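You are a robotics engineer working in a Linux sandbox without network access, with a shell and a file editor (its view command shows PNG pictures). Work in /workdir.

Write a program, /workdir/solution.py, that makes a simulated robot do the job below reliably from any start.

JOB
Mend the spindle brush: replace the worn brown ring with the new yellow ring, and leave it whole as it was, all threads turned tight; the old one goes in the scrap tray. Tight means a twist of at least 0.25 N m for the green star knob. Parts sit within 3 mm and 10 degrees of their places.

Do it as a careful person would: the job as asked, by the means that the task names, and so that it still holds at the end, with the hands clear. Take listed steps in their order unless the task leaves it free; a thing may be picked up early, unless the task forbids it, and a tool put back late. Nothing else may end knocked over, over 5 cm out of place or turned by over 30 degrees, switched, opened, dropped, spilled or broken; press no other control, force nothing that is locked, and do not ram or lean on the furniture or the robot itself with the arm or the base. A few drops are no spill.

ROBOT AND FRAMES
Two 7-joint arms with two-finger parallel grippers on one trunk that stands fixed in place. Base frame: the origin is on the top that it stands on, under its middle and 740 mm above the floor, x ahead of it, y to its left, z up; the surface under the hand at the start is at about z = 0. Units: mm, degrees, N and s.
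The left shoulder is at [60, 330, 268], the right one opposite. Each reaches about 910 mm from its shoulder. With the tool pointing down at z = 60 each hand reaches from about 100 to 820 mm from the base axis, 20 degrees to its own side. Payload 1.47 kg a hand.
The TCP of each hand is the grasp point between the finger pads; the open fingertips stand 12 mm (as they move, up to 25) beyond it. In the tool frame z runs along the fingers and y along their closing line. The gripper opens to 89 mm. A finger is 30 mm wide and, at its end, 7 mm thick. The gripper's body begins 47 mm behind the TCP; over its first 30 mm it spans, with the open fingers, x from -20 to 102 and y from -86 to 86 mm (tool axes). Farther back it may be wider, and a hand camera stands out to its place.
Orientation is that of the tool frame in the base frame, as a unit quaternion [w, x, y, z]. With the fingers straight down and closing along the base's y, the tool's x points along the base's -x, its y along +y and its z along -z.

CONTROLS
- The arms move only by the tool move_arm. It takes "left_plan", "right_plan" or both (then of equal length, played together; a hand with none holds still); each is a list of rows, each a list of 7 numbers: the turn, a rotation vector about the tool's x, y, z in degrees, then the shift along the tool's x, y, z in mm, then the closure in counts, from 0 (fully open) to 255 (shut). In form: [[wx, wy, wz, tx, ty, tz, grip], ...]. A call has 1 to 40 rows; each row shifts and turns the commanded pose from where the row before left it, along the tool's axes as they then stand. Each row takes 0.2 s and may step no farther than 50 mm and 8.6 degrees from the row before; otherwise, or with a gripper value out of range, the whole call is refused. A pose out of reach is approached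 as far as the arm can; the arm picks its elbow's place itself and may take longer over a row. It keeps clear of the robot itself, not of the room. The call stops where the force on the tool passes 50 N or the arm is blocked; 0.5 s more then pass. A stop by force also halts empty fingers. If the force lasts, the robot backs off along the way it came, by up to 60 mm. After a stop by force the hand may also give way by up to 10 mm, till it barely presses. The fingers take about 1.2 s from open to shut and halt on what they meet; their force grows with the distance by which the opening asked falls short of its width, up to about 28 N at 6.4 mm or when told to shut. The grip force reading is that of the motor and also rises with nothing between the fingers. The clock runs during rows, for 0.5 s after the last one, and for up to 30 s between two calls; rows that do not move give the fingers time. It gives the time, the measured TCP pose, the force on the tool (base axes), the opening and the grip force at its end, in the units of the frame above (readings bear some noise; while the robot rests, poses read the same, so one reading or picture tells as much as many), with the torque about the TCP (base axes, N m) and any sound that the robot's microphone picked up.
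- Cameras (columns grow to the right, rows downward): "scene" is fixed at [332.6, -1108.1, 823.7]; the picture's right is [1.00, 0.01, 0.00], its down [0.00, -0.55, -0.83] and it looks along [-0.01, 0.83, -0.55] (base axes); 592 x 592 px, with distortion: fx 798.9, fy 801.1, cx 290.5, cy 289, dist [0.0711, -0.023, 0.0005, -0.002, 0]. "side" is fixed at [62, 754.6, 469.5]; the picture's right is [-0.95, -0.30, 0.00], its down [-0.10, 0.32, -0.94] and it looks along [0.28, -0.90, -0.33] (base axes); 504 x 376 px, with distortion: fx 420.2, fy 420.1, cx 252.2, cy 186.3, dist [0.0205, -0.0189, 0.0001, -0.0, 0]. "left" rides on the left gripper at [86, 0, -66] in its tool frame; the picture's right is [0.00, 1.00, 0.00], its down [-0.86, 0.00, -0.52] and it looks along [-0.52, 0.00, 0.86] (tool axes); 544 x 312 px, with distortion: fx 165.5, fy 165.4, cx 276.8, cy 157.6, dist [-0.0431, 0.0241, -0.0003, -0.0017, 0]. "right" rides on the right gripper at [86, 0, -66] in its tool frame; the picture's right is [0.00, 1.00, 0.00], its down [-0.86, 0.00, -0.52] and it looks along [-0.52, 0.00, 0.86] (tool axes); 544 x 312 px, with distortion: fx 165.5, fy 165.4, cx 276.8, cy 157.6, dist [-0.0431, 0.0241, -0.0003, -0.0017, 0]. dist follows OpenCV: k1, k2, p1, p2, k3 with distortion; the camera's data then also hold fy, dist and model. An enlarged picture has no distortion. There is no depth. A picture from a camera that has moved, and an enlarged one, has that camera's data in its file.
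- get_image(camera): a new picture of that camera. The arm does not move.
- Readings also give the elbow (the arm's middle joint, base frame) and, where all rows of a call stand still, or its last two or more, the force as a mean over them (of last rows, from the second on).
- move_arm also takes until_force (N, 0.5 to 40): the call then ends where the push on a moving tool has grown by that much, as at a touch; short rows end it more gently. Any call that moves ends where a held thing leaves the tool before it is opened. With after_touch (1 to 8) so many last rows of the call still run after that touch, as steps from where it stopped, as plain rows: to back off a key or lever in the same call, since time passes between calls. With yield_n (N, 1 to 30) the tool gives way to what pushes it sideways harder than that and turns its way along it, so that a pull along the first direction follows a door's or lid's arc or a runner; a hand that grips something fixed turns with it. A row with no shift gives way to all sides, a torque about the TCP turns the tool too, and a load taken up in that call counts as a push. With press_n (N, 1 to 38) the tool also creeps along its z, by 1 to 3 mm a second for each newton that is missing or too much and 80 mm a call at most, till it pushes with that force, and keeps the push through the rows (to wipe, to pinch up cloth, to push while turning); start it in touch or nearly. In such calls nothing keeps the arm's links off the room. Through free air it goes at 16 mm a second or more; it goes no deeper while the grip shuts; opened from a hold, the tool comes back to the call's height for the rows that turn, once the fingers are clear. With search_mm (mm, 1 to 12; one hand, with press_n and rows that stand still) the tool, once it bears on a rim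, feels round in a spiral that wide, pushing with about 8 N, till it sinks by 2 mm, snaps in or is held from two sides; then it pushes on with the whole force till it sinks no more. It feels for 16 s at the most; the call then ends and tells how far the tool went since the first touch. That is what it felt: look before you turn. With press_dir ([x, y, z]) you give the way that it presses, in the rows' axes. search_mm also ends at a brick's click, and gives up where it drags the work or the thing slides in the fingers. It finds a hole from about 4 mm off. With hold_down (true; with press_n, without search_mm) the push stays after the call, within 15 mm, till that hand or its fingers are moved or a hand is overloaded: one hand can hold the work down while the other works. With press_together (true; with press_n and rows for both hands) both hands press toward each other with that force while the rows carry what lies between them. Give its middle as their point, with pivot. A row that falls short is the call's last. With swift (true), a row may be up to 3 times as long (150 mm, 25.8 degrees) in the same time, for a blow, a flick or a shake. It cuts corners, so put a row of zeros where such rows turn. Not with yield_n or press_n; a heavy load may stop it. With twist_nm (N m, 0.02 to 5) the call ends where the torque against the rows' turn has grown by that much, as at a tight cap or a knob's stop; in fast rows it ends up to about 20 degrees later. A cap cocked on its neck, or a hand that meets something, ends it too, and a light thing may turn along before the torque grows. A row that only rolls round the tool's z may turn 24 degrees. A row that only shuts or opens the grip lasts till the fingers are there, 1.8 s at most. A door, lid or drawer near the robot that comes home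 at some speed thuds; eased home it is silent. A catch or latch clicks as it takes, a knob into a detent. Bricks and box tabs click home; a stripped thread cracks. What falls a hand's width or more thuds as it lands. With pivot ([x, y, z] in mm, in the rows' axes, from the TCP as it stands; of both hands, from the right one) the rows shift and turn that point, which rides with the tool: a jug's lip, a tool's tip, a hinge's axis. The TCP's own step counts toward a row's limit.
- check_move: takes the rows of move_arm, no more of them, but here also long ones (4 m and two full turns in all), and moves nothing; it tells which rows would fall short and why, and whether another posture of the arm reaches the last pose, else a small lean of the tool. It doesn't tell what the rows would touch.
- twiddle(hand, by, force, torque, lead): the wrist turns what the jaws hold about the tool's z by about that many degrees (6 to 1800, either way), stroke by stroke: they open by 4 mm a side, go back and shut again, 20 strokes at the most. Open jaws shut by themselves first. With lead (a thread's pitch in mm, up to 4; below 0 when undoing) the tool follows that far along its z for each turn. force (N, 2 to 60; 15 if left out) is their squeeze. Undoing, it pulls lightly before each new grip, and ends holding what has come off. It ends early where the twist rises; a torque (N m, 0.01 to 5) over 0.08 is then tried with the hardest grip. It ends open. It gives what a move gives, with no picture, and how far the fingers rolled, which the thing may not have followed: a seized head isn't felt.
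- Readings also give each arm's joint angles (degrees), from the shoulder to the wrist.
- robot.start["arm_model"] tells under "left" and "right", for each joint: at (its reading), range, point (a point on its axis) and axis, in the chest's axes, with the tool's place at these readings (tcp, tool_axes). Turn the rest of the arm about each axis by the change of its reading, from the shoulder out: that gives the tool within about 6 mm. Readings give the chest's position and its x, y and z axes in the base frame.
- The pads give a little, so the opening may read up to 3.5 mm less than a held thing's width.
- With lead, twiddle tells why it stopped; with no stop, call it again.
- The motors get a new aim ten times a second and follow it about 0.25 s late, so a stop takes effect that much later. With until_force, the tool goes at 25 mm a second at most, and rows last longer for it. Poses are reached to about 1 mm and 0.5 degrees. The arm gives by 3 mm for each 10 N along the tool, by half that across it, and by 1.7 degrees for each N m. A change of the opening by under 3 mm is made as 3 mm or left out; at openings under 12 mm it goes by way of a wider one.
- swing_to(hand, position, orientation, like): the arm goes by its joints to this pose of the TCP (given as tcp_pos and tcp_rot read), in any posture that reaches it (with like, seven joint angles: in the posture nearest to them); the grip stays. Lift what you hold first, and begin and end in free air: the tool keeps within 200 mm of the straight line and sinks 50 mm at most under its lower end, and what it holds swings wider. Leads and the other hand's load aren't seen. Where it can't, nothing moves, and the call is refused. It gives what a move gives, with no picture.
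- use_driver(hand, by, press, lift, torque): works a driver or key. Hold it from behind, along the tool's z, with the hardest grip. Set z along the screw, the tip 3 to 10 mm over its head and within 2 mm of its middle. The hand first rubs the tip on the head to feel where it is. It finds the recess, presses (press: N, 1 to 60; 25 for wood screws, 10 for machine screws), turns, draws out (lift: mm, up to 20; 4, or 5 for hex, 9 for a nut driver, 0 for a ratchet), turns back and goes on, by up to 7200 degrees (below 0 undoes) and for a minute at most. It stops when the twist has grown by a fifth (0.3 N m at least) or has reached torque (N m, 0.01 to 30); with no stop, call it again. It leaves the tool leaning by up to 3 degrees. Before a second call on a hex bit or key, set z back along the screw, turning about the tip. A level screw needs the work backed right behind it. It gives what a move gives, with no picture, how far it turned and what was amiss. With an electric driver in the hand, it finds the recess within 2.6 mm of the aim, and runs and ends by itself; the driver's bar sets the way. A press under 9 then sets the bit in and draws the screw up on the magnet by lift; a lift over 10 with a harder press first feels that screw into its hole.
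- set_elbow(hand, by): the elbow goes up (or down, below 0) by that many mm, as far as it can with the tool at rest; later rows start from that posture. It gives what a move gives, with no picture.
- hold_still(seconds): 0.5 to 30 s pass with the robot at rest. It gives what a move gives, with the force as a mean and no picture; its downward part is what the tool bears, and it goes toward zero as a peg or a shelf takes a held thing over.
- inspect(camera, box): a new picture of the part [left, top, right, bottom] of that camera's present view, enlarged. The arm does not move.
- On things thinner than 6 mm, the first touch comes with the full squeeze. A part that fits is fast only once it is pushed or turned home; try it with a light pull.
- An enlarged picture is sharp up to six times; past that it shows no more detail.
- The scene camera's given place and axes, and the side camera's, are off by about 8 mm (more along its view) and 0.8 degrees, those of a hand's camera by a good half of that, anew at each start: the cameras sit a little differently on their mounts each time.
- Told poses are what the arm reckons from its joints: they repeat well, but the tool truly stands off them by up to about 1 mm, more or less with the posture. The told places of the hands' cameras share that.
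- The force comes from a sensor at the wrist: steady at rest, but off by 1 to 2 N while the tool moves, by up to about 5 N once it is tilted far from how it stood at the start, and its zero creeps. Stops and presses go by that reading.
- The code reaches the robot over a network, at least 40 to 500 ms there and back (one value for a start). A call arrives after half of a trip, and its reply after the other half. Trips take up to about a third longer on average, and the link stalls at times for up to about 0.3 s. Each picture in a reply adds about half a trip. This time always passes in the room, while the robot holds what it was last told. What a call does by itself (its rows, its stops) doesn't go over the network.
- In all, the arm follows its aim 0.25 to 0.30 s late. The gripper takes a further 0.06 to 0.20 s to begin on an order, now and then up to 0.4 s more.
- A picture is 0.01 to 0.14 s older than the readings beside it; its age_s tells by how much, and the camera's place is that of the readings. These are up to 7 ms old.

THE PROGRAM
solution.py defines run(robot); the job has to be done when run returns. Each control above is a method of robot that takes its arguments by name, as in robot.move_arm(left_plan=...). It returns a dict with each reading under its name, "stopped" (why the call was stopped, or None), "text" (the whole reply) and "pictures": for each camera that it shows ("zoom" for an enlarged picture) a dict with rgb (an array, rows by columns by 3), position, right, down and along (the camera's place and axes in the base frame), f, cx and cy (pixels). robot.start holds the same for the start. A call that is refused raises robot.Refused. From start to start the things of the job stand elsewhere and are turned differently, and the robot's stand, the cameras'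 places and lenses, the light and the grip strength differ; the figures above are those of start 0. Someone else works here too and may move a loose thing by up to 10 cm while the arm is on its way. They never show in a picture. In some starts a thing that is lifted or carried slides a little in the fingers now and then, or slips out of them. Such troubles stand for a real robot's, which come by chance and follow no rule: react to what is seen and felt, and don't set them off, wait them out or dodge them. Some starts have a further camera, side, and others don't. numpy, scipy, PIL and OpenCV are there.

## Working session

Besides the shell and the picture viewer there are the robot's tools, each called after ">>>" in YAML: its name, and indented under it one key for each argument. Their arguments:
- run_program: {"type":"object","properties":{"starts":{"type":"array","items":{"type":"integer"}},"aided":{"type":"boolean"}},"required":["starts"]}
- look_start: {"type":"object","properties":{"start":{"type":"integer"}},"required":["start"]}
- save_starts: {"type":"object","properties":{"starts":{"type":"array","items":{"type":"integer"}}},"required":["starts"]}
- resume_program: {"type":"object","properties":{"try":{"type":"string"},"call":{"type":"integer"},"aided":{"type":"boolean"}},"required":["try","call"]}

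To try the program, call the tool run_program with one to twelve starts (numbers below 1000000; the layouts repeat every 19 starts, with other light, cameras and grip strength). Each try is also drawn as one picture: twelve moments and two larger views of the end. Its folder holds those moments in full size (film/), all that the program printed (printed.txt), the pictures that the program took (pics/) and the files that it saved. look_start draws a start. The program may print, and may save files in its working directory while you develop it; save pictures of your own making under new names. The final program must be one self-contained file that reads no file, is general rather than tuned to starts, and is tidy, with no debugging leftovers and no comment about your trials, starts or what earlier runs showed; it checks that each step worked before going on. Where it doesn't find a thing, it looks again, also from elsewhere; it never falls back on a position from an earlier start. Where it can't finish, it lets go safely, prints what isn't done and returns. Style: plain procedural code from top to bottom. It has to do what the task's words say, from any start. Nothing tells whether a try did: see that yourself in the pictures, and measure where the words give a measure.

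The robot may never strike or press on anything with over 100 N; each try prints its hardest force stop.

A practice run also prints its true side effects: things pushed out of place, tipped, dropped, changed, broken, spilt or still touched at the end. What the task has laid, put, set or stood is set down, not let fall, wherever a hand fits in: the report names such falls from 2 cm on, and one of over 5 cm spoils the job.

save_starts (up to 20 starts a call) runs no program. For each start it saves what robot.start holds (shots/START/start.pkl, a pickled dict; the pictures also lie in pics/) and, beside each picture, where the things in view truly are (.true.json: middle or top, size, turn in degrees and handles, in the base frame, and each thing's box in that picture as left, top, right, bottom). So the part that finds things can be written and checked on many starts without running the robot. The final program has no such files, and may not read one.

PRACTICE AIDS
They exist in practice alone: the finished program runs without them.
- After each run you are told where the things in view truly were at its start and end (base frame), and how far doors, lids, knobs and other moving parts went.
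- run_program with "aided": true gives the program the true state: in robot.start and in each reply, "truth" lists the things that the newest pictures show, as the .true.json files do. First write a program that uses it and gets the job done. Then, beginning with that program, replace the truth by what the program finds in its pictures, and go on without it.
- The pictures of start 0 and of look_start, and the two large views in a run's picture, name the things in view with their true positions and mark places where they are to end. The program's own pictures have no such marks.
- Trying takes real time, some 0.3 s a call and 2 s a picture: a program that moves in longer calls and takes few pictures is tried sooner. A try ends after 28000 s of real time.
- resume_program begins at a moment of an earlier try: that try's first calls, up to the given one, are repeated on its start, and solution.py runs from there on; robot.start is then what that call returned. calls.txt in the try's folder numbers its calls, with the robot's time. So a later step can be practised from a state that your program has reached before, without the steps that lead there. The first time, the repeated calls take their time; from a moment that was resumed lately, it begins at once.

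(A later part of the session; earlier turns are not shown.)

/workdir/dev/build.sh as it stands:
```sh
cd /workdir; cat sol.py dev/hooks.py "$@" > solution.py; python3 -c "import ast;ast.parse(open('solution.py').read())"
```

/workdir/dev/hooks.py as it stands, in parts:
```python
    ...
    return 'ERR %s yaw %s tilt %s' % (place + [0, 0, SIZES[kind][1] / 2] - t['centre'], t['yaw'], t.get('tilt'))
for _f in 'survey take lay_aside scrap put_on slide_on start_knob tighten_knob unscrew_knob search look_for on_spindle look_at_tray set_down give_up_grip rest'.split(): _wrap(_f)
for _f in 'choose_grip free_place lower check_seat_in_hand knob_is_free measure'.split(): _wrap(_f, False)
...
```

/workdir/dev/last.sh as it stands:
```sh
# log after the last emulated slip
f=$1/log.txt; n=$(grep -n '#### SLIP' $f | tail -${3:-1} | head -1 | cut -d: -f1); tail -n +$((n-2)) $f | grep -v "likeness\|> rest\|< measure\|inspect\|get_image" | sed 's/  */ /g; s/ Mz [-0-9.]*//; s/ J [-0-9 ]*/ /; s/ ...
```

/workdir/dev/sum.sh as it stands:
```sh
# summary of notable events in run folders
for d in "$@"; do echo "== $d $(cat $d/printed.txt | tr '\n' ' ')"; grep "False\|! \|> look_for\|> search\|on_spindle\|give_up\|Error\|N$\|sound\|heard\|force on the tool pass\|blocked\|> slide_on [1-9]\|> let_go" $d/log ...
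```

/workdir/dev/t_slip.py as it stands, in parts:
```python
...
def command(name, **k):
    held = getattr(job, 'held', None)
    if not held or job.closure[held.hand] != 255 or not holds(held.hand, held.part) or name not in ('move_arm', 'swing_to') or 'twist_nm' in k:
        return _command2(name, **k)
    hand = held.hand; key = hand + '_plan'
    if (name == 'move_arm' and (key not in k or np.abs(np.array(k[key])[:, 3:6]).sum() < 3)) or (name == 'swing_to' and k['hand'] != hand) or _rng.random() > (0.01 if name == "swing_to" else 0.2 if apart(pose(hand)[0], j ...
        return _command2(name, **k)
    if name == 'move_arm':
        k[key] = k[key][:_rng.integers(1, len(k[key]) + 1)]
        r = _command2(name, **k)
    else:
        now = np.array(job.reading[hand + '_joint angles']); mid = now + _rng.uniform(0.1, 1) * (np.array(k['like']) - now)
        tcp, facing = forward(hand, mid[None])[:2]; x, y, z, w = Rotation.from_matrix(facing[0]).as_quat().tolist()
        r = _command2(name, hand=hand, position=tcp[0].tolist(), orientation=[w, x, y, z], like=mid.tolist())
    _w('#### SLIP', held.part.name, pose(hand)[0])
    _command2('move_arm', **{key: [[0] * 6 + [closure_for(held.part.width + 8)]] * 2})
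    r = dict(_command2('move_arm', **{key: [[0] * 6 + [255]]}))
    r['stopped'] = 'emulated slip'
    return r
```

```bash
cd /workdir && sed 's/0.2 if apart(pose(hand)\[0\], job.axis) < 15 else 0.05/(0.35 if held.part.kind == "knob" else 0.06) if apart(pose(hand)[0], job.axis) < 15 else 0.25 if held.part.kind == "brown" and apart(pose(hand)[0], job.tray.place) < 40 else 0.02/' dev/t_slip.py > dev/t_slip2.py && grep -n "0.35" dev/t_slip2.py | cut -c1-80 && sed -i "s/unscrew_knob search/unscrew_knob undo_knob search/" dev/hooks.py && sh dev/build.sh dev/t_slip2.py && python3 -c "import ast;ast.parse(open('solution.py').read())"
```

```text
11:    if (name == 'move_arm' and (key not in k or np.abs(np.array(k[key])[:, 3:
```

>>> run_program:
  starts: [13,14,5,17,2,0,3,6]
  aided: true

```text
start 13: the program ran to its end; ended at 854 s after 376 calls; force stops 0; side effects: none; picture: runs/041_start13/film.png
truly, at the start (base frame, mm): black ring middle [285.0, 252.0, 32.0], turned -135.0 degrees; black ring middle [285.0, 252.0, 58.0], turned -135.0 degrees; yellow ring middle [79.0, 93.0, 8.0], turned 31.0 degrees; white ring middle [285.0, 252.0, 110.0], turned -135.0 degrees; white ring middle [285.0, 252.0, 136.0], turned -135.0 degrees; silver flange middle [285.0, 252.0, 149.0], turned -135.0 degrees; green star knob middle [285.0, 252.0, 164.0], turned -135.0 degrees; worn brown ring middle [285.0, 252.0, 84.0], turned -135.0 degrees; brush scrap top [506.0, 435.0, 4.0], turned -132.0 degrees; leaflet middle [395.0, 37.0, 133.0], turned -138.0 degrees
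truly, at the end (base frame, mm): black ring middle [285.0, 252.0, 32.0], turned -135.0 degrees; black ring middle [285.0, 252.0, 58.0], turned -135.0 degrees; red spacer middle [285.0, 252.0, 71.0], turned -135.0 degrees; yellow ring middle [285.0, 252.0, 84.0], turned 45.0 degrees; red spacer middle [285.0, 252.0, 97.0], turned -138.0 degrees; white ring middle [285.0, 252.0, 110.0], turned -135.0 degrees; red spacer middle [285.0, 252.0, 123.0], turned -135.0 degrees; white ring middle [285.0, 252.0, 136.0], turned -135.0 degrees; silver flange middle [285.0, 252.0, 149.0], turned -127.0 degrees; green star knob middle [285.0, 252.0, 164.0], turned -11.0 degrees; worn brown ring middle [508.0, 430.0, 12.0], turned -90.0 degrees; brush scrap top [506.0, 435.0, 4.0], turned -132.0 degrees
The brush is mended and the worn ring is in the scrap tray.

start 14: the program ran to its end; ended at 1088 s after 530 calls; force stops 0; side effects: brush worn was dropped, not set down; picture: runs/041_start14/film.png
truly, at the start (base frame, mm): black ring middle [223.0, 180.0, 32.0], turned -90.0 degrees; black ring middle [223.0, 180.0, 58.0], turned -90.0 degrees; yellow ring middle [71.0, 178.0, 8.0], turned -21.0 degrees; white ring middle [223.0, 180.0, 110.0], turned -90.0 degrees; white ring middle [223.0, 180.0, 136.0], turned -90.0 degrees; silver flange middle [223.0, 180.0, 149.0], turned -90.0 degrees; green star knob middle [223.0, 180.0, 164.0], turned -90.0 degrees; worn brown ring middle [223.0, 180.0, 84.0], turned -90.0 degrees; brush scrap top [250.0, 465.0, 4.0], turned -87.0 degrees; leaflet middle [523.0, 103.0, 133.0], turned -73.0 degrees
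truly, at the end (base frame, mm): black ring middle [223.0, 180.0, 32.0], turned -90.0 degrees; black ring middle [223.0, 180.0, 58.0], turned -90.0 degrees; yellow ring middle [223.0, 180.0, 84.0], turned 179.0 degrees; white ring middle [223.0, 180.0, 110.0], turned -89.0 degrees; white ring middle [223.0, 180.0, 136.0], turned -88.0 degrees; silver flange middle [223.0, 180.0, 149.0], turned -87.0 degrees; green star knob middle [223.0, 180.0, 164.0], turned -61.0 degrees; worn brown ring middle [244.0, 451.0, 12.0], turned 28.0 degrees; brush scrap top [250.0, 465.0, 4.0], turned -87.0 degrees
The brush is mended and the worn ring is in the scrap tray.

start 5: the program ran to its end; ended at 849 s after 429 calls; force stops 0; side effects: none; picture: runs/041_start5/film.png
truly, at the start (base frame, mm): black ring middle [223.0, 180.0, 32.0], turned -90.0 degrees; black ring middle [223.0, 180.0, 58.0], turned -90.0 degrees; yellow ring middle [83.0, 137.0, 8.0], turned -30.0 degrees; red spacer middle [223.0, 180.0, 97.0], turned -90.0 degrees; white ring middle [223.0, 180.0, 110.0], turned -90.0 degrees; red spacer middle [223.0, 180.0, 123.0], turned -90.0 degrees; white ring middle [223.0, 180.0, 136.0], turned -90.0 degrees; silver flange middle [223.0, 180.0, 149.0], turned -90.0 degrees; green star knob middle [223.0, 180.0, 164.0], turned -90.0 degrees; worn brown ring middle [223.0, 180.0, 84.0], turned -90.0 degrees; brush scrap top [250.0, 465.0, 4.0], turned -87.0 degrees; leaflet middle [567.0, 202.0, 133.0], turned -107.0 degrees; scrap tray middle [250.0, 465.0, 15.0], turned -87.0 degrees
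truly, at the end (base frame, mm): black ring middle [223.0, 180.0, 32.0], turned -90.0 degrees; black ring middle [223.0, 180.0, 58.0], turned -90.0 degrees; red spacer middle [223.0, 180.0, 71.0], turned -90.0 degrees; yellow ring middle [223.0, 180.0, 84.0], turned -91.0 degrees; red spacer middle [223.0, 180.0, 97.0], turned -105.0 degrees; white ring middle [223.0, 180.0, 110.0], turned -90.0 degrees; red spacer middle [223.0, 180.0, 123.0], turned -105.0 degrees; white ring middle [223.0, 180.0, 136.0], turned -90.0 degrees; silver flange middle [224.0, 180.0, 149.0], turned -90.0 degrees; green star knob middle [223.0, 180.0, 164.0], turned -40.0 degrees; worn brown ring middle [255.0, 465.0, 12.0], turned 28.0 degrees; brush scrap top [250.0, 465.0, 4.0], turned -87.0 degrees
The brush is mended and the worn ring is in the scrap tray.

start 17: the program ran to its end; ended at 836 s after 414 calls; force stops 0; side effects: none; picture: runs/041_start17/film.png
truly, at the start (base frame, mm): black ring middle [223.0, 30.0, 32.0], turned -90.0 degrees; red spacer middle [223.0, 30.0, 45.0], turned -90.0 degrees; black ring middle [223.0, 30.0, 58.0], turned -90.0 degrees; red spacer middle [223.0, 30.0, 71.0], turned -90.0 degrees; yellow ring middle [305.0, -133.0, 8.0], turned -106.0 degrees; red spacer middle [223.0, 30.0, 97.0], turned -90.0 degrees; white ring middle [223.0, 30.0, 110.0], turned -90.0 degrees; red spacer middle [223.0, 30.0, 123.0], turned -90.0 degrees; white ring middle [223.0, 30.0, 136.0], turned -90.0 degrees; silver flange middle [223.0, 30.0, 149.0], turned -90.0 degrees; green star knob middle [223.0, 30.0, 164.0], turned -90.0 degrees; worn brown ring middle [223.0, 30.0, 84.0], turned -90.0 degrees; brush scrap top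 [250.0, 315.0, 4.0], turned -87.0 degrees; leaflet middle [489.0, 36.0, 133.0], turned -86.0 degrees; scrap tray middle [250.0, 315.0, 15.0], turned -87.0 degrees
truly, at the end (base frame, mm): black ring middle [223.0, 30.0, 32.0], turned -90.0 degrees; red spacer middle [223.0, 30.0, 45.0], turned -90.0 degrees; black ring middle [223.0, 30.0, 58.0], turned -90.0 degrees; red spacer middle [223.0, 30.0, 71.0], turned -90.0 degrees; yellow ring middle [223.0, 30.0, 84.0], turned 90.0 degrees; red spacer middle [223.0, 30.0, 97.0], turned -105.0 degrees; white ring middle [223.0, 30.0, 110.0], turned -90.0 degrees; red spacer middle [223.0, 30.0, 123.0], turned -90.0 degrees; white ring middle [223.0, 30.0, 136.0], turned -90.0 degrees; silver flange middle [223.0, 30.0, 149.0], turned -92.0 degrees; green star knob middle [223.0, 30.0, 164.0], turned -62.0 degrees; worn brown ring middle [251.0, 312.0, 12.0], turned -32.0 degrees; brush scrap top [250.0, 315.0, 4.0], turned -87.0 degrees
The brush is mended and the worn ring is in the scrap tray.

start 2: the program ran to its end; ended at 404 s after 191 calls; force stops 0; side effects: brush knob on the floor; picture: runs/041_start2/film.png
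truly, at the start (base frame, mm): black ring middle [223.0, -120.0, 32.0], turned -90.0 degrees; black ring middle [223.0, -120.0, 58.0], turned -90.0 degrees; yellow ring middle [114.0, -225.0, 8.0], turned 139.0 degrees; white ring middle [223.0, -120.0, 110.0], turned -90.0 degrees; red spacer middle [223.0, -120.0, 123.0], turned -90.0 degrees; white ring middle [223.0, -120.0, 136.0], turned -90.0 degrees; silver flange middle [223.0, -120.0, 149.0], turned -90.0 degrees; green star knob middle [223.0, -120.0, 164.0], turned -90.0 degrees; worn brown ring middle [223.0, -120.0, 84.0], turned -90.0 degrees; brush scrap top [250.0, 165.0, 4.0], turned -87.0 degrees; leaflet middle [505.0, 7.0, 133.0], turned -70.0 degrees
truly, at the end (base frame, mm): black ring middle [223.0, -120.0, 32.0], turned -90.0 degrees; black ring middle [223.0, -120.0, 58.0], turned -90.0 degrees; yellow ring middle [114.0, -225.0, 8.0], turned 139.0 degrees; white ring middle [223.0, -120.0, 109.0], turned -90.0 degrees; red spacer middle [223.0, -120.0, 122.0], turned -90.0 degrees; white ring middle [223.0, -120.0, 135.0], turned -90.0 degrees; silver flange middle [223.0, -120.0, 148.0], turned -90.0 degrees; green star knob middle [-908.0, 211.0, -721.0], turned -30.0 degrees; worn brown ring middle [223.0, -120.0, 84.0], turned -90.0 degrees; brush scrap top [250.0, 165.0, 4.0], turned -87.0 degrees; leaflet middle [505.0, 7.0, 133.0], turned -70.0 degrees
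Stopped: the knob is lost.
Not done: the brown ring is not in the scrap tray; the yellow ring is not on the spindle; the brush is not whole; the knob is not tight.

start 0: the program ran to its end; ended at 995 s after 463 calls; force stops 0; side effects: brush worn was dropped, not set down; picture: runs/041_start0/film.png
truly, at the start (base frame, mm): black ring middle [223.0, -120.0, 32.0], turned -90.0 degrees; black ring middle [223.0, -120.0, 58.0], turned -90.0 degrees; yellow ring middle [201.0, -216.0, 8.0], turned -39.0 degrees; red spacer middle [223.0, -120.0, 97.0], turned -90.0 degrees; white ring middle [223.0, -120.0, 110.0], turned -90.0 degrees; red spacer middle [223.0, -120.0, 123.0], turned -90.0 degrees; white ring middle [223.0, -120.0, 136.0], turned -90.0 degrees; silver flange middle [223.0, -120.0, 149.0], turned -90.0 degrees; green star knob middle [223.0, -120.0, 164.0], turned -90.0 degrees; worn brown ring middle [223.0, -120.0, 84.0], turned -90.0 degrees; brush scrap top [250.0, 165.0, 4.0], turned -87.0 degrees; leaflet middle [574.0, -201.0, 133.0], turned -94.0 degrees; scrap tray middle [250.0, 165.0, 15.0], turned -87.0 degrees
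truly, at the end (base frame, mm): black ring middle [223.0, -120.0, 32.0], turned -90.0 degrees; black ring middle [223.0, -120.0, 58.0], turned -90.0 degrees; red spacer middle [223.0, -120.0, 71.0], turned -90.0 degrees; yellow ring middle [223.0, -120.0, 84.0], turned 0.0 degrees; red spacer middle [223.0, -120.0, 97.0], turned -75.0 degrees; white ring middle [223.0, -120.0, 110.0], turned -90.0 degrees; red spacer middle [223.0, -119.0, 123.0], turned -129.0 degrees; white ring middle [223.0, -120.0, 136.0], turned -90.0 degrees; silver flange middle [224.0, -121.0, 149.0], turned -90.0 degrees; green star knob middle [223.0, -120.0, 164.0], turned 71.0 degrees; worn brown ring middle [256.0, 168.0, 12.0], turned -92.0 degrees; brush scrap top [250.0, 165.0, 4.0], turned -87.0 degrees
The brush is mended and the worn ring is in the scrap tray.

start 3: the program ran to its end; ended at 880 s after 456 calls; force stops 0; side effects: none; picture: runs/041_start3/film.png
truly, at the start (base frame, mm): black ring middle [223.0, 130.0, 32.0], turned -90.0 degrees; black ring middle [223.0, 130.0, 58.0], turned -90.0 degrees; red spacer middle [223.0, 130.0, 71.0], turned -90.0 degrees; yellow ring middle [274.0, -61.0, 8.0], turned 77.0 degrees; red spacer middle [223.0, 130.0, 97.0], turned -90.0 degrees; white ring middle [223.0, 130.0, 110.0], turned -90.0 degrees; red spacer middle [223.0, 130.0, 123.0], turned -90.0 degrees; white ring middle [223.0, 130.0, 136.0], turned -90.0 degrees; silver flange middle [223.0, 130.0, 149.0], turned -90.0 degrees; green star knob middle [223.0, 130.0, 164.0], turned -90.0 degrees; worn brown ring middle [223.0, 130.0, 84.0], turned -90.0 degrees; brush scrap top [250.0, 415.0, 4.0], turned -87.0 degrees; leaflet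 middle [581.0, 30.0, 133.0], turned -88.0 degrees
truly, at the end (base frame, mm): black ring middle [223.0, 130.0, 32.0], turned -90.0 degrees; black ring middle [223.0, 130.0, 58.0], turned -90.0 degrees; red spacer middle [223.0, 130.0, 71.0], turned -90.0 degrees; yellow ring middle [223.0, 130.0, 84.0], turned -90.0 degrees; red spacer middle [223.0, 129.0, 97.0], turned -104.0 degrees; white ring middle [223.0, 130.0, 110.0], turned -88.0 degrees; red spacer middle [223.0, 130.0, 123.0], turned -75.0 degrees; white ring middle [223.0, 129.0, 136.0], turned -90.0 degrees; silver flange middle [223.0, 130.0, 149.0], turned -126.0 degrees; green star knob middle [223.0, 130.0, 164.0], turned 97.0 degrees; worn brown ring middle [249.0, 417.0, 12.0], turned -43.0 degrees; brush scrap top [250.0, 415.0, 4.0], turned -87.0 degrees
The brush is mended and the worn ring is in the scrap tray.

start 6: the program ran to its end; ended at 1008 s after 506 calls; force stops 0; side effects: none; picture: runs/041_start6/film.png
truly, at the start (base frame, mm): black ring middle [223.0, 180.0, 32.0], turned -90.0 degrees; black ring middle [223.0, 180.0, 58.0], turned -90.0 degrees; yellow ring middle [56.0, 108.0, 8.0], turned 105.0 degrees; white ring middle [223.0, 180.0, 110.0], turned -90.0 degrees; white ring middle [223.0, 180.0, 136.0], turned -90.0 degrees; silver flange middle [223.0, 180.0, 149.0], turned -90.0 degrees; green star knob middle [223.0, 180.0, 164.0], turned -90.0 degrees; worn brown ring middle [223.0, 180.0, 84.0], turned -90.0 degrees; brush scrap top [250.0, 465.0, 4.0], turned -87.0 degrees; leaflet middle [484.0, 70.0, 133.0], turned -80.0 degrees; scrap tray middle [250.0, 465.0, 15.0], turned -87.0 degrees
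truly, at the end (base frame, mm): black ring middle [223.0, 180.0, 32.0], turned -90.0 degrees; black ring middle [223.0, 180.0, 58.0], turned -90.0 degrees; red spacer middle [223.0, 180.0, 71.0], turned -90.0 degrees; yellow ring middle [223.0, 180.0, 84.0], turned 180.0 degrees; red spacer middle [223.0, 180.0, 97.0], turned 39.0 degrees; white ring middle [223.0, 180.0, 110.0], turned -90.0 degrees; red spacer middle [223.0, 180.0, 123.0], turned -79.0 degrees; white ring middle [223.0, 180.0, 136.0], turned -92.0 degrees; silver flange middle [223.0, 179.0, 149.0], turned -90.0 degrees; green star knob middle [223.0, 180.0, 164.0], turned 100.0 degrees; worn brown ring middle [255.0, 464.0, 12.0], turned 30.0 degrees; brush scrap top [250.0, 465.0, 4.0], turned -87.0 degrees
The brush is mended and the worn ring is in the scrap tray.
```

```bash
cd /workdir && grep -c "#### SLIP" runs/041_start*/log.txt; sh dev/build.sh
```

```text
runs/041_start0/log.txt:10
runs/041_start13/log.txt:4
runs/041_start14/log.txt:8
runs/041_start17/log.txt:8
runs/041_start2/log.txt:3
runs/041_start3/log.txt:7
runs/041_start5/log.txt:7
runs/041_start6/log.txt:2
```

>>> run_program:
  starts: [83,84,85,86,87,88,89,90,91,92,93,94]

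```text
start 83: the program ran to its end; ended at 789 s after 364 calls; force stops 0; side effects: none; picture: runs/042_start83/film.png
truly, at the start (base frame, mm): black ring middle [214.0, 182.0, 32.0], turned -135.0 degrees; red spacer middle [214.0, 182.0, 45.0], turned -135.0 degrees; black ring middle [214.0, 182.0, 58.0], turned -135.0 degrees; red spacer middle [214.0, 182.0, 71.0], turned -135.0 degrees; yellow ring middle [5.0, 213.0, 8.0], turned 122.0 degrees; red spacer middle [214.0, 182.0, 97.0], turned -135.0 degrees; white ring middle [214.0, 182.0, 110.0], turned -135.0 degrees; red spacer middle [214.0, 182.0, 123.0], turned -135.0 degrees; white ring middle [214.0, 182.0, 136.0], turned -135.0 degrees; silver flange middle [214.0, 182.0, 149.0], turned -135.0 degrees; green star knob middle [214.0, 182.0, 164.0], turned -135.0 degrees; worn brown ring middle [214.0, 182.0, 84.0], turned -135.0 degrees; brush scrap top [435.0, 364.0, 4.0], turned -132.0 degrees; leaflet middle [437.0, 10.0, 133.0], turned -133.0 degrees; scrap tray middle [435.0, 364.0, 15.0], turned -132.0 degrees
truly, at the end (base frame, mm): black ring middle [214.0, 182.0, 32.0], turned -135.0 degrees; red spacer middle [214.0, 182.0, 45.0], turned -135.0 degrees; black ring middle [214.0, 182.0, 58.0], turned -135.0 degrees; red spacer middle [214.0, 182.0, 71.0], turned -135.0 degrees; yellow ring middle [214.0, 182.0, 84.0], turned -135.0 degrees; red spacer middle [214.0, 182.0, 97.0], turned 30.0 degrees; white ring middle [214.0, 181.0, 110.0], turned -135.0 degrees; red spacer middle [214.0, 182.0, 123.0], turned -135.0 degrees; white ring middle [215.0, 182.0, 136.0], turned -135.0 degrees; silver flange middle [214.0, 181.0, 149.0], turned -135.0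 degrees; green star knob middle [214.0, 182.0, 164.0], turned 95.0 degrees; worn brown ring middle [435.0, 370.0, 12.0], turned -120.0 degrees; brush scrap top [435.0, 364.0, 4.0], turned -132.0 degrees
The brush is mended and the worn ring is in the scrap tray.

start 84: the program ran to its end; ended at 764 s after 359 calls; force stops 0; side effects: none; picture: runs/042_start84/film.png
truly, at the start (base frame, mm): black ring middle [223.0, -120.0, 32.0], turned -90.0 degrees; red spacer middle [223.0, -120.0, 45.0], turned -90.0 degrees; black ring middle [223.0, -120.0, 58.0], turned -90.0 degrees; red spacer middle [223.0, -120.0, 71.0], turned -90.0 degrees; yellow ring middle [224.0, -245.0, 8.0], turned 175.0 degrees; red spacer middle [223.0, -120.0, 97.0], turned -90.0 degrees; white ring middle [223.0, -120.0, 110.0], turned -90.0 degrees; red spacer middle [223.0, -120.0, 123.0], turned -90.0 degrees; white ring middle [223.0, -120.0, 136.0], turned -90.0 degrees; silver flange middle [223.0, -120.0, 149.0], turned -90.0 degrees; green star knob middle [223.0, -120.0, 164.0], turned -90.0 degrees; worn brown ring middle [223.0, -120.0, 84.0], turned -90.0 degrees; brush scrap top [250.0, 165.0, 4.0], turned -87.0 degrees; leaflet middle [543.0, -142.0, 133.0], turned -90.0 degrees
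truly, at the end (base frame, mm): black ring middle [223.0, -120.0, 32.0], turned -90.0 degrees; red spacer middle [223.0, -120.0, 45.0], turned -90.0 degrees; black ring middle [223.0, -120.0, 58.0], turned -90.0 degrees; red spacer middle [223.0, -120.0, 71.0], turned -90.0 degrees; yellow ring middle [223.0, -120.0, 84.0], turned 180.0 degrees; red spacer middle [223.0, -120.0, 97.0], turned -105.0 degrees; white ring middle [223.0, -120.0, 110.0], turned -89.0 degrees; red spacer middle [223.0, -121.0, 123.0], turned -105.0 degrees; white ring middle [223.0, -121.0, 136.0], turned -90.0 degrees; silver flange middle [223.0, -120.0, 149.0], turned -7.0 degrees; green star knob middle [223.0, -120.0, 164.0], turned 17.0 degrees; worn brown ring middle [251.0, 160.0, 12.0], turned -45.0 degrees; brush scrap top [250.0, 165.0, 4.0], turned -87.0 degrees
The brush is mended and the worn ring is in the scrap tray.

start 85: the program ran to its end; ended at 858 s after 469 calls; force stops 0; side effects: none; picture: runs/042_start85/film.png
truly, at the start (base frame, mm): black ring middle [173.0, 230.0, 32.0], turned -90.0 degrees; black ring middle [173.0, 230.0, 58.0], turned -90.0 degrees; yellow ring middle [68.0, 80.0, 8.0], turned 96.0 degrees; white ring middle [173.0, 230.0, 110.0], turned -90.0 degrees; white ring middle [173.0, 230.0, 136.0], turned -90.0 degrees; silver flange middle [173.0, 230.0, 149.0], turned -90.0 degrees; green star knob middle [173.0, 230.0, 164.0], turned -90.0 degrees; worn brown ring middle [173.0, 230.0, 84.0], turned -90.0 degrees; brush scrap top [200.0, 515.0, 4.0], turned -87.0 degrees; leaflet middle [535.0, 117.0, 133.0], turned -89.0 degrees
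truly, at the end (base frame, mm): black ring middle [173.0, 230.0, 32.0], turned -90.0 degrees; black ring middle [173.0, 230.0, 58.0], turned -90.0 degrees; red spacer middle [173.0, 230.0, 71.0], turned -90.0 degrees; yellow ring middle [173.0, 230.0, 84.0], turned 90.0 degrees; red spacer middle [173.0, 230.0, 97.0], turned -105.0 degrees; white ring middle [173.0, 230.0, 110.0], turned -90.0 degrees; red spacer middle [174.0, 230.0, 123.0], turned -120.0 degrees; white ring middle [173.0, 230.0, 136.0], turned -90.0 degrees; silver flange middle [174.0, 230.0, 149.0], turned -105.0 degrees; green star knob middle [173.0, 230.0, 164.0], turned 49.0 degrees; worn brown ring middle [205.0, 514.0, 12.0], turned 45.0 degrees; brush scrap top [200.0, 515.0, 4.0], turned -87.0 degrees
The brush is mended and the worn ring is in the scrap tray.

start 86: the program ran to its end; ended at 735 s after 346 calls; force stops 0; side effects: none; picture: runs/042_start86/film.png
truly, at the start (base frame, mm): black ring middle [223.0, 30.0, 32.0], turned -90.0 degrees; black ring middle [223.0, 30.0, 58.0], turned -90.0 degrees; yellow ring middle [152.0, -139.0, 8.0], turned 95.0 degrees; white ring middle [223.0, 30.0, 110.0], turned -90.0 degrees; white ring middle [223.0, 30.0, 136.0], turned -90.0 degrees; silver flange middle [223.0, 30.0, 149.0], turned -90.0 degrees; green star knob middle [223.0, 30.0, 164.0], turned -90.0 degrees; worn brown ring middle [223.0, 30.0, 84.0], turned -90.0 degrees; brush scrap top [250.0, 315.0, 4.0], turned -87.0 degrees; leaflet middle [585.0, 125.0, 133.0], turned -86.0 degrees
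truly, at the end (base frame, mm): black ring middle [223.0, 30.0, 32.0], turned -90.0 degrees; black ring middle [223.0, 30.0, 58.0], turned -90.0 degrees; red spacer middle [223.0, 30.0, 71.0], turned -90.0 degrees; yellow ring middle [223.0, 30.0, 84.0], turned 90.0 degrees; red spacer middle [223.0, 29.0, 97.0], turned -90.0 degrees; white ring middle [223.0, 30.0, 110.0], turned -90.0 degrees; red spacer middle [223.0, 29.0, 123.0], turned -105.0 degrees; white ring middle [223.0, 30.0, 136.0], turned -90.0 degrees; silver flange middle [224.0, 29.0, 149.0], turned 163.0 degrees; green star knob middle [223.0, 30.0, 164.0], turned 2.0 degrees; worn brown ring middle [252.0, 312.0, 12.0], turned -32.0 degrees; brush scrap top [250.0, 315.0, 4.0], turned -87.0 degrees
The brush is mended and the worn ring is in the scrap tray.

start 87: the program ran to its end; ended at 714 s after 367 calls; force stops 0; side effects: none; picture: runs/042_start87/film.png
truly, at the start (base frame, mm): black ring middle [223.0, 80.0, 32.0], turned -90.0 degrees; red spacer middle [223.0, 80.0, 45.0], turned -90.0 degrees; black ring middle [223.0, 80.0, 58.0], turned -90.0 degrees; red spacer middle [223.0, 80.0, 71.0], turned -90.0 degrees; yellow ring middle [122.0, -191.0, 8.0], turned -108.0 degrees; red spacer middle [223.0, 80.0, 97.0], turned -90.0 degrees; white ring middle [223.0, 80.0, 110.0], turned -90.0 degrees; red spacer middle [223.0, 80.0, 123.0], turned -90.0 degrees; white ring middle [223.0, 80.0, 136.0], turned -90.0 degrees; silver flange middle [223.0, 80.0, 149.0], turned -90.0 degrees; green star knob middle [223.0, 80.0, 164.0], turned -90.0 degrees; worn brown ring middle [223.0, 80.0, 84.0], turned -90.0 degrees; brush scrap top [250.0, 365.0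, 4.0], turned -87.0 degrees; leaflet middle [498.0, -34.0, 133.0], turned -87.0 degrees; scrap tray middle [250.0, 365.0, 15.0], turned -87.0 degrees
truly, at the end (base frame, mm): black ring middle [223.0, 80.0, 32.0], turned -90.0 degrees; red spacer middle [223.0, 80.0, 45.0], turned -90.0 degrees; black ring middle [223.0, 80.0, 58.0], turned -90.0 degrees; red spacer middle [223.0, 80.0, 71.0], turned -90.0 degrees; yellow ring middle [223.0, 80.0, 84.0], turned -178.0 degrees; red spacer middle [223.0, 80.0, 97.0], turned -60.0 degrees; white ring middle [223.0, 80.0, 110.0], turned -90.0 degrees; red spacer middle [223.0, 80.0, 123.0], turned -90.0 degrees; white ring middle [223.0, 80.0, 136.0], turned -90.0 degrees; silver flange middle [223.0, 80.0, 149.0], turned -90.0 degrees; green star knob middle [223.0, 80.0, 164.0], turned 135.0 degrees; worn brown ring middle [251.0, 367.0, 12.0], turned -45.0 degrees; brush scrap top [250.0, 365.0, 4.0], turned -87.0 degrees
The brush is mended and the worn ring is in the scrap tray.

start 88: the program ran to its end; ended at 803 s after 349 calls; force stops 0; side effects: none; picture: runs/042_start88/film.png
truly, at the start (base frame, mm): black ring middle [223.0, 80.0, 32.0], turned -90.0 degrees; red spacer middle [223.0, 80.0, 45.0], turned -90.0 degrees; black ring middle [223.0, 80.0, 58.0], turned -90.0 degrees; red spacer middle [223.0, 80.0, 71.0], turned -90.0 degrees; yellow ring middle [378.0, 14.0, 8.0], turned 179.0 degrees; red spacer middle [223.0, 80.0, 97.0], turned -90.0 degrees; white ring middle [223.0, 80.0, 110.0], turned -90.0 degrees; red spacer middle [223.0, 80.0, 123.0], turned -90.0 degrees; white ring middle [223.0, 80.0, 136.0], turned -90.0 degrees; silver flange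 middle [223.0, 80.0, 149.0], turned -90.0 degrees; green star knob middle [223.0, 80.0, 164.0], turned -90.0 degrees; worn brown ring middle [223.0, 80.0, 84.0], turned -90.0 degrees; brush scrap top [250.0, 365.0, 4.0], turned -87.0 degrees; leaflet middle [575.0, 97.0, 133.0], turned -104.0 degrees
truly, at the end (base frame, mm): black ring middle [223.0, 80.0, 32.0], turned -90.0 degrees; red spacer middle [223.0, 80.0, 45.0], turned -90.0 degrees; black ring middle [223.0, 80.0, 58.0], turned -90.0 degrees; red spacer middle [224.0, 79.0, 71.0], turned -90.0 degrees; yellow ring middle [223.0, 80.0, 84.0], turned -180.0 degrees; red spacer middle [223.0, 80.0, 97.0], turned -90.0 degrees; white ring middle [223.0, 80.0, 110.0], turned -90.0 degrees; red spacer middle [223.0, 79.0, 123.0], turned -90.0 degrees; white ring middle [223.0, 80.0, 136.0], turned -90.0 degrees; silver flange middle [223.0, 80.0, 149.0], turned -75.0 degrees; green star knob middle [223.0, 80.0, 164.0], turned 126.0 degrees; worn brown ring middle [250.0, 368.0, 12.0], turned -46.0 degrees; brush scrap top [250.0, 365.0, 4.0], turned -87.0 degrees
The brush is mended and the worn ring is in the scrap tray.

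start 89: the program ran to its end; ended at 721 s after 359 calls; force stops 0; side effects: none; picture: runs/042_start89/film.png
truly, at the start (base frame, mm): black ring middle [285.0, 252.0, 32.0], turned -135.0 degrees; red spacer middle [285.0, 252.0, 45.0], turned -135.0 degrees; black ring middle [285.0, 252.0, 58.0], turned -135.0 degrees; red spacer middle [285.0, 252.0, 71.0], turned -135.0 degrees; yellow ring middle [79.0, 93.0, 8.0], turned 31.0 degrees; red spacer middle [285.0, 252.0, 97.0], turned -135.0 degrees; white ring middle [285.0, 252.0, 110.0], turned -135.0 degrees; red spacer middle [285.0, 252.0, 123.0], turned -135.0 degrees; white ring middle [285.0, 252.0, 136.0], turned -135.0 degrees; silver flange middle [285.0, 252.0, 149.0], turned -135.0 degrees; green star knob middle [285.0, 252.0, 164.0], turned -135.0 degrees; worn brown ring middle [285.0, 252.0, 84.0], turned -135.0 degrees; brush scrap top [506.0, 435.0, 4.0], turned -132.0 degrees; leaflet middle [395.0, 37.0, 133.0], turned -138.0 degrees; scrap tray middle [506.0, 435.0, 15.0], turned -132.0 degrees
truly, at the end (base frame, mm): black ring middle [285.0, 252.0, 32.0], turned -135.0 degrees; red spacer middle [285.0, 252.0, 45.0], turned -135.0 degrees; black ring middle [285.0, 252.0, 58.0], turned -135.0 degrees; red spacer middle [285.0, 252.0, 71.0], turned -135.0 degrees; yellow ring middle [285.0, 252.0, 84.0], turned 45.0 degrees; red spacer middle [286.0, 252.0, 97.0], turned 45.0 degrees; white ring middle [285.0, 252.0, 110.0], turned -135.0 degrees; red spacer middle [285.0, 252.0, 123.0], turned -135.0 degrees; white ring middle [285.0, 252.0, 136.0], turned -135.0 degrees; silver flange middle [286.0, 253.0, 149.0], turned -150.0 degrees; green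 star knob middle [285.0, 252.0, 164.0], turned -13.0 degrees; worn brown ring middle [509.0, 432.0, 12.0], turned -90.0 degrees; brush scrap top [506.0, 435.0, 4.0], turned -132.0 degrees
The brush is mended and the worn ring is in the scrap tray.

start 90: the program ran to its end; ended at 692 s after 356 calls; force stops 0; side effects: none; picture: runs/042_start90/film.png
truly, at the start (base frame, mm): black ring middle [223.0, 180.0, 32.0], turned -90.0 degrees; black ring middle [223.0, 180.0, 58.0], turned -90.0 degrees; yellow ring middle [71.0, 178.0, 8.0], turned -21.0 degrees; white ring middle [223.0, 180.0, 110.0], turned -90.0 degrees; white ring middle [223.0, 180.0, 136.0], turned -90.0 degrees; silver flange middle [223.0, 180.0, 149.0], turned -90.0 degrees; green star knob middle [223.0, 180.0, 164.0], turned -90.0 degrees; worn brown ring middle [223.0, 180.0, 84.0], turned -90.0 degrees; brush scrap top [250.0, 465.0, 4.0], turned -87.0 degrees; leaflet middle [523.0, 103.0, 133.0], turned -73.0 degrees; scrap tray middle [250.0, 465.0, 15.0], turned -87.0 degrees
truly, at the end (base frame, mm): black ring middle [223.0, 180.0, 32.0], turned -90.0 degrees; black ring middle [223.0, 180.0, 58.0], turned -90.0 degrees; red spacer middle [223.0, 180.0, 71.0], turned -90.0 degrees; yellow ring middle [223.0, 180.0, 84.0], turned 179.0 degrees; red spacer middle [223.0, 180.0, 97.0], turned -76.0 degrees; white ring middle [223.0, 180.0, 110.0], turned -91.0 degrees; red spacer middle [223.0, 179.0, 123.0], turned -105.0 degrees; white ring middle [223.0, 180.0, 136.0], turned -91.0 degrees; silver flange middle [223.0, 179.0, 149.0], turned -91.0 degrees; green star knob middle [223.0, 180.0, 164.0], turned 47.0 degrees; worn brown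 ring middle [255.0, 465.0, 12.0], turned 30.0 degrees; brush scrap top [250.0, 465.0, 4.0], turned -87.0 degrees
The brush is mended and the worn ring is in the scrap tray.

start 91: the program ran to its end; ended at 715 s after 351 calls; force stops 0; side effects: none; picture: runs/042_start91/film.png
truly, at the start (base frame, mm): black ring middle [173.0, 180.0, 32.0], turned -90.0 degrees; black ring middle [173.0, 180.0, 58.0], turned -90.0 degrees; yellow ring middle [207.0, 65.0, 8.0], turned -177.0 degrees; white ring middle [173.0, 180.0, 110.0], turned -90.0 degrees; red spacer middle [173.0, 180.0, 123.0], turned -90.0 degrees; white ring middle [173.0, 180.0, 136.0], turned -90.0 degrees; silver flange middle [173.0, 180.0, 149.0], turned -90.0 degrees; green star knob middle [173.0, 180.0, 164.0], turned -90.0 degrees; worn brown ring middle [173.0, 180.0, 84.0], turned -90.0 degrees; brush scrap top [200.0, 465.0, 4.0], turned -87.0 degrees; scrap tray middle [200.0, 465.0, 15.0], turned -87.0 degrees; leaflet middle [557.0, 237.0, 133.0], turned -89.0 degrees
truly, at the end (base frame, mm): black ring middle [173.0, 180.0, 32.0], turned -90.0 degrees; black ring middle [173.0, 180.0, 58.0], turned -90.0 degrees; yellow ring middle [173.0, 180.0, 84.0], turned 180.0 degrees; white ring middle [173.0, 180.0, 110.0], turned -90.0 degrees; red spacer middle [173.0, 179.0, 123.0], turned -90.0 degrees; white ring middle [173.0, 180.0, 136.0], turned -90.0 degrees; silver flange middle [173.0, 179.0, 149.0], turned -105.0 degrees; green star knob middle [173.0, 180.0, 164.0], turned 110.0 degrees; worn brown ring middle [199.0, 470.0, 12.0], turned -30.0 degrees; brush scrap top [200.0, 465.0, 4.0], turned -87.0 degrees
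The brush is mended and the worn ring is in the scrap tray.

start 92: the program ran to its end; ended at 696 s after 366 calls; force stops 0; side effects: none; picture: runs/042_start92/film.png
truly, at the start (base frame, mm): black ring middle [223.0, 80.0, 32.0], turned -90.0 degrees; black ring middle [223.0, 80.0, 58.0], turned -90.0 degrees; yellow ring middle [232.0, -274.0, 8.0], turned 52.0 degrees; white ring middle [223.0, 80.0, 110.0], turned -90.0 degrees; white ring middle [223.0, 80.0, 136.0], turned -90.0 degrees; silver flange middle [223.0, 80.0, 149.0], turned -90.0 degrees; green star knob middle [223.0, 80.0, 164.0], turned -90.0 degrees; worn brown ring middle [223.0, 80.0, 84.0], turned -90.0 degrees; brush scrap top [250.0, 365.0, 4.0], turned -87.0 degrees; leaflet middle [544.0, 184.0, 133.0], turned -98.0 degrees; scrap tray middle [250.0, 365.0, 15.0], turned -87.0 degrees
truly, at the end (base frame, mm): black ring middle [223.0, 80.0, 32.0], turned -90.0 degrees; black ring middle [223.0, 80.0, 58.0], turned -90.0 degrees; yellow ring middle [223.0, 80.0, 84.0], turned 90.0 degrees; red spacer middle [223.0, 79.0, 97.0], turned -90.0 degrees; white ring middle [223.0, 80.0, 110.0], turned -90.0 degrees; white ring middle [223.0, 80.0, 136.0], turned -94.0 degrees; silver flange middle [222.0, 80.0, 149.0], turned -90.0 degrees; green star knob middle [223.0, 80.0, 164.0], turned 120.0 degrees; worn brown ring middle [250.0, 367.0, 12.0], turned -45.0 degrees; brush scrap top [251.0, 365.0, 4.0], turned -87.0 degrees
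The brush is mended and the worn ring is in the scrap tray.

start 93: the program ran to its end; ended at 691 s after 365 calls; force stops 0; side effects: none; picture: runs/042_start93/film.png
truly, at the start (base frame, mm): black ring middle [223.0, 30.0, 32.0], turned -90.0 degrees; red spacer middle [223.0, 30.0, 45.0], turned -90.0 degrees; black ring middle [223.0, 30.0, 58.0], turned -90.0 degrees; red spacer middle [223.0, 30.0, 71.0], turned -90.0 degrees; yellow ring middle [305.0, -133.0, 8.0], turned -106.0 degrees; red spacer middle [223.0, 30.0, 97.0], turned -90.0 degrees; white ring middle [223.0, 30.0, 110.0], turned -90.0 degrees; red spacer middle [223.0, 30.0, 123.0], turned -90.0 degrees; white ring middle [223.0, 30.0, 136.0], turned -90.0 degrees; silver flange middle [223.0, 30.0, 149.0], turned -90.0 degrees; green star knob middle [223.0, 30.0, 164.0], turned -90.0 degrees; worn brown ring middle [223.0, 30.0, 84.0], turned -90.0 degrees; brush scrap top [250.0, 315.0, 4.0], turned -87.0 degrees; leaflet middle [489.0, 36.0, 133.0], turned -86.0 degrees; scrap tray middle [250.0, 315.0, 15.0], turned -87.0 degrees
truly, at the end (base frame, mm): black ring middle [223.0, 30.0, 32.0], turned -90.0 degrees; red spacer middle [223.0, 30.0, 45.0], turned -90.0 degrees; black ring middle [223.0, 30.0, 58.0], turned -90.0 degrees; red spacer middle [223.0, 30.0, 71.0], turned -90.0 degrees; yellow ring middle [223.0, 30.0, 84.0], turned 89.0 degrees; red spacer middle [224.0, 29.0, 97.0], turned -105.0 degrees; white ring middle [223.0, 30.0, 110.0], turned -90.0 degrees; red spacer middle [223.0, 29.0, 123.0], turned -90.0 degrees; white ring middle [223.0, 30.0, 136.0], turned -90.0 degrees; silver flange middle [224.0, 30.0, 149.0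], turned -90.0 degrees; green star knob middle [223.0, 30.0, 164.0], turned 45.0 degrees; worn brown ring middle [252.0, 312.0, 12.0], turned -30.0 degrees; brush scrap top [250.0, 315.0, 4.0], turned -87.0 degrees
The brush is mended and the worn ring is in the scrap tray.

start 94: the program ran to its end; ended at 678 s after 347 calls; force stops 0; side effects: none; picture: runs/042_start94/film.png
truly, at the start (base frame, mm): black ring middle [223.0, 130.0, 32.0], turned -90.0 degrees; black ring middle [223.0, 130.0, 58.0], turned -90.0 degrees; yellow ring middle [250.0, -26.0, 8.0], turned 57.0 degrees; white ring middle [223.0, 130.0, 110.0], turned -90.0 degrees; white ring middle [223.0, 130.0, 136.0], turned -90.0 degrees; silver flange middle [223.0, 130.0, 149.0], turned -90.0 degrees; green star knob middle [223.0, 130.0, 164.0], turned -90.0 degrees; worn brown ring middle [223.0, 130.0, 84.0], turned -90.0 degrees; brush scrap top [250.0, 415.0, 4.0], turned -87.0 degrees; scrap tray middle [250.0, 415.0, 15.0], turned -87.0 degrees; leaflet middle [508.0, 230.0, 133.0], turned -104.0 degrees
truly, at the end (base frame, mm): black ring middle [223.0, 130.0, 32.0], turned -90.0 degrees; black ring middle [223.0, 130.0, 58.0], turned -90.0 degrees; yellow ring middle [223.0, 130.0, 84.0], turned 89.0 degrees; white ring middle [223.0, 130.0, 110.0], turned -88.0 degrees; white ring middle [223.0, 130.0, 136.0], turned -90.0 degrees; silver flange middle [223.0, 130.0, 149.0], turned -90.0 degrees; green star knob middle [223.0, 130.0, 164.0], turned 136.0 degrees; worn brown ring middle [249.0, 418.0, 12.0], turned -45.0 degrees; brush scrap top [250.0, 415.0, 4.0], turned -87.0 degrees
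The brush is mended and the worn ring is in the scrap tray.
```

```bash
cd /workdir && cp sol.py dev/sol_run042.py && sh dev/sum.sh runs/042_start*
```

```text
== runs/042_start83 The brush is mended and the worn ring is in the scrap tray. 
== runs/042_start84 The brush is mended and the worn ring is in the scrap tray. 
 556.6 > look_for flange left
== runs/042_start85 The brush is mended and the worn ring is in the scrap tray. 
== runs/042_start86 The brush is mended and the worn ring is in the scrap tray. 
 515.3 > look_for flange left ([352. 40. 0.])
== runs/042_start87 The brush is mended and the worn ring is in the scrap tray. 
== runs/042_start88 The brush is mended and the worn ring is in the scrap tray. 
== runs/042_start89 The brush is mended and the worn ring is in the scrap tray. 
 400.0 . 200 sw l [224.5 200. 245.4] F [-1. -0.5 -0.7] Mz -0.01 w 0.0 J 21 -26 -1 140 15 98 -156 stopped (left hand): the held thing left the too
 400.0 ! travel left [322.8 291.6 244.3]
 400.0 < slide_on = False 
 400.0 > give_up_grip lower spacer
 400.0 > look_for lower spacer left
 427.1 > slide_on 1
== runs/042_start90 The brush is mended and the worn ring is in the scrap tray. 
== runs/042_start91 The brush is mended and the worn ring is in the scrap tray. 
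== runs/042_start92 The brush is mended and the worn ring is in the scrap tray. 
== runs/042_start93 The brush is mended and the worn ring is in the scrap tray. 
== runs/042_start94 The brush is mended and the worn ring is in the scrap tray. 
 313.0 > look_for brown ring left
 313.8 > on_spindle brown ring
 315.9 < on_spindle = True 
```

```bash
cd /workdir && grep -h "choose_stance (" runs/03[4-9]_*/log.txt runs/04*/log.txt | sed 's/.*None//; s/np.int64//g' | sort | uniq -c | sort -rn | head -30; for s in 84 89 94; do n=$(grep -n "> look_for" runs/042_start$s/log.txt | head -1 | cut -d: -f1); tail -n +$((n-8)) runs/042_start$s/log.txt | grep -v "likeness\|> rest\|< measure\|inspect\|get_image" | sed 's/  */ /g; s/ Mz [-0-9.]*//; s/ J [-0-9 ]*/ /' | cut -c1-140 | head -18; echo ----; done
```

```text
     14  ('left', (60), (150), (315))
     12  ('left', (-150), (135), (315))
     11  ('left', (-150), (165), (315))
      7  ('right', (150), (-105), (315))
      7  ('left', (45), (150), (315))
      7  ('left', (-135), (-180), (315))
      4  ('left', (75), (165), (315))
      4  ('left', (-180), (135), (315))
      4  ('left', (-165), (-105), (120))
      3  ('left', (45), (135), (315))
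      1  ('right', (150), (-90), (315))
      1  ('left', (-165), (135), (315))
 551.2 < fit_edges pic flange [161. -9. 0.] 5 0 = ([160.4 -9. 0. ],0,0.67) 
 551.2 < choose_grip flange [160.4 -9. 0. ] ((left,_,35),(left,[-135],35)) = (left,-135,35) 
 552.7 . 267 mo l [163.3 -5.9 58.5] F [ 0.2 -0.6 0.4] w 60.5 
 554.7 . 268 mo l [164. -6.6 28.7] F [ 0.3 -0.2 0.3] w 60.5 
 554.7 < lower left [163.2 -6.2 28.7] _ 8 = 0.03 
 556.6 . 269 mo l [163.3 -6.1 28.9] F [1.4 0.1 2.1] w 0.0 
 556.6 > look_for flange left
 558.3 . 270 mo l [162.9 -5.8 28.5] F [ 0.5 -0.6 0.2] w 60.1 
 562.0 . 271 mo l [163.1 -6.1 243.2] F [ 0.3 -0.4 0.1] w 60.1 
 562.0 > lay_flat flange [163.1 -6.1 243.2] ()
 563.5 . 272 sw l [198. 13.4 245.1] F [ 0.5 -0.4 0.1] w 60.1 
 565.0 . 273 mo l [198. 13.4 245.1] F [ 0.1 -0.5 0.2] w 87.8 
 565.0 < patch_below flange [163.1 -6.1 243.2] () = ([210.3 9.6 10. ],None) []
 566.7 . 275 sw l [245.4 29.3 245.3] F [ 0.3 -0.1 -0.3] w 87.8 
 567.6 . 276 mo l [245. 29.3 245.1] F [ 0.2 -0.5 -0.1] w 87.8 
 567.6 < patch_below flange [210.3 9.6 0. ] () = ([210.3 9.6 10. ],None) []
 567.6 < lay_flat = True 
 567.6 < choose_grip flange [210.3 9.6 0. ] ((left,_,35),(left,_,35),(right,_,35),(left,_,-30)) = (left,165,35) 
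----
 394.9 . 198 mo l [164.3 183.7 29.3] F [0.1 0.4 0.2] w 28.1 
 398.5 . 199 mo l [164.4 183.9 243.4] F [ 0. 0.4 -0.2] w 28.1 
 398.5 > slide_on 0
 400.0 . 200 sw l [224.5 200. 245.4] F [-1. -0.5 -0.7] w 0.0 stopped (left hand): the held thing left the tool; the commanded pose is now th
 400.0 ! travel left [322.8 291.6 244.3]
 400.0 < slide_on = False 
 400.0 > give_up_grip lower spacer
 400.0 > look_for lower spacer left
 401.6 . 201 mo l [224.1 199.7 244.8] F [0.3 0.5 0. ] w 47.5 
 401.6 > lay_flat lower spacer [224.1 199.7 244.8] ()
 408.2 . 202 sw l [204.5 165.8 245.5] F [-0.1 0. 0. ] w 47.5 
 409.8 . 203 mo l [204.6 165.8 245.5] F [-0.1 -0.1 -0.2] w 87.6 
 409.8 < patch_below lower spacer [224.1 199.7 244.8] () = ([205.1 193.2 10. ],None) []
 409.8 < lay_flat = True 
 409.8 > take lower spacer 
 409.8 < choose_grip lower spacer [205.1 193.2 0. ] ((left,_,35),(left,_,35),(right,_,35),(left,_,-30)) = (left,45,35) 
 411.2 . 205 sw l [202.2 190.1 244.6] F [-1.1 0. 0. ] w 87.6 
 412.8 . 206 mo l [202.8 190.6 75. ] F [ 0. -0.2 0.2] w 47.5 
----
 299.6 . 152 mo l [221.5 128.2 212.1] F [0.3 1.7 1.4] w 74.9 
 304.6 . 153 mo l [221.5 128.1 102.6] F [0.4 1.7 0.9] w 74.9 
 304.6 < lower left [221.2 127.8 103. ] _ 8 = -0.36 
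 306.8 . 154 mo l [221.5 128. 102.8] F [0.4 1.6 1.1] w 56.0 
 308.8 . 155 mo l [221.3 127.7 190.5] F [0.2 1.9 0.7] w 18.9 stopped in row 7 (left hand): the held thing left the tool; the commanded pose 
 310.6 . 156 mo l [221.6 127.5 190.6] F [0.3 1.8 1. ] w 75.2 
 311.5 . 157 mo l [221.6 127.5 190.6] F [0.3 1.7 0.9] w 75.2 
 313.0 . 158 mo l [221.3 127.9 243. ] F [0.7 2. 1.1] w 75.2 
 313.0 > look_for brown ring left
 313.8 . 159 mo l [221.4 128. 242.7] F [0.5 1.9 1. ] w 75.2 
 313.8 > on_spindle brown ring
 314.9 . 160 sw l [221.2 128. 241.6] F [0.6 1.9 1. ] w 75.2 
 315.9 . 161 mo l [221.2 128. 241.6] F [0.6 1.7 1.1] w 80.0 
 315.9 < fit_edges pic brown [222.5 130.3 76. ] 2.40 = ([223.1 129.7 76. ],-6.00,0.56) 
 315.9 < fit_edges pic brown [222.5 130.3 84. ] 2.40 = ([223.3 130.4 84. ],1.00,0.59) 
 315.9 < on_spindle = True 
 317.5 . 163 sw l [221.2 128. 241.6] F [0.6 2. 1.2] w 80.0 
 319.0 . 164 mo l [221.3 127.6 211.9] F [0.6 1.9 1.5] w 75.2 
----
```

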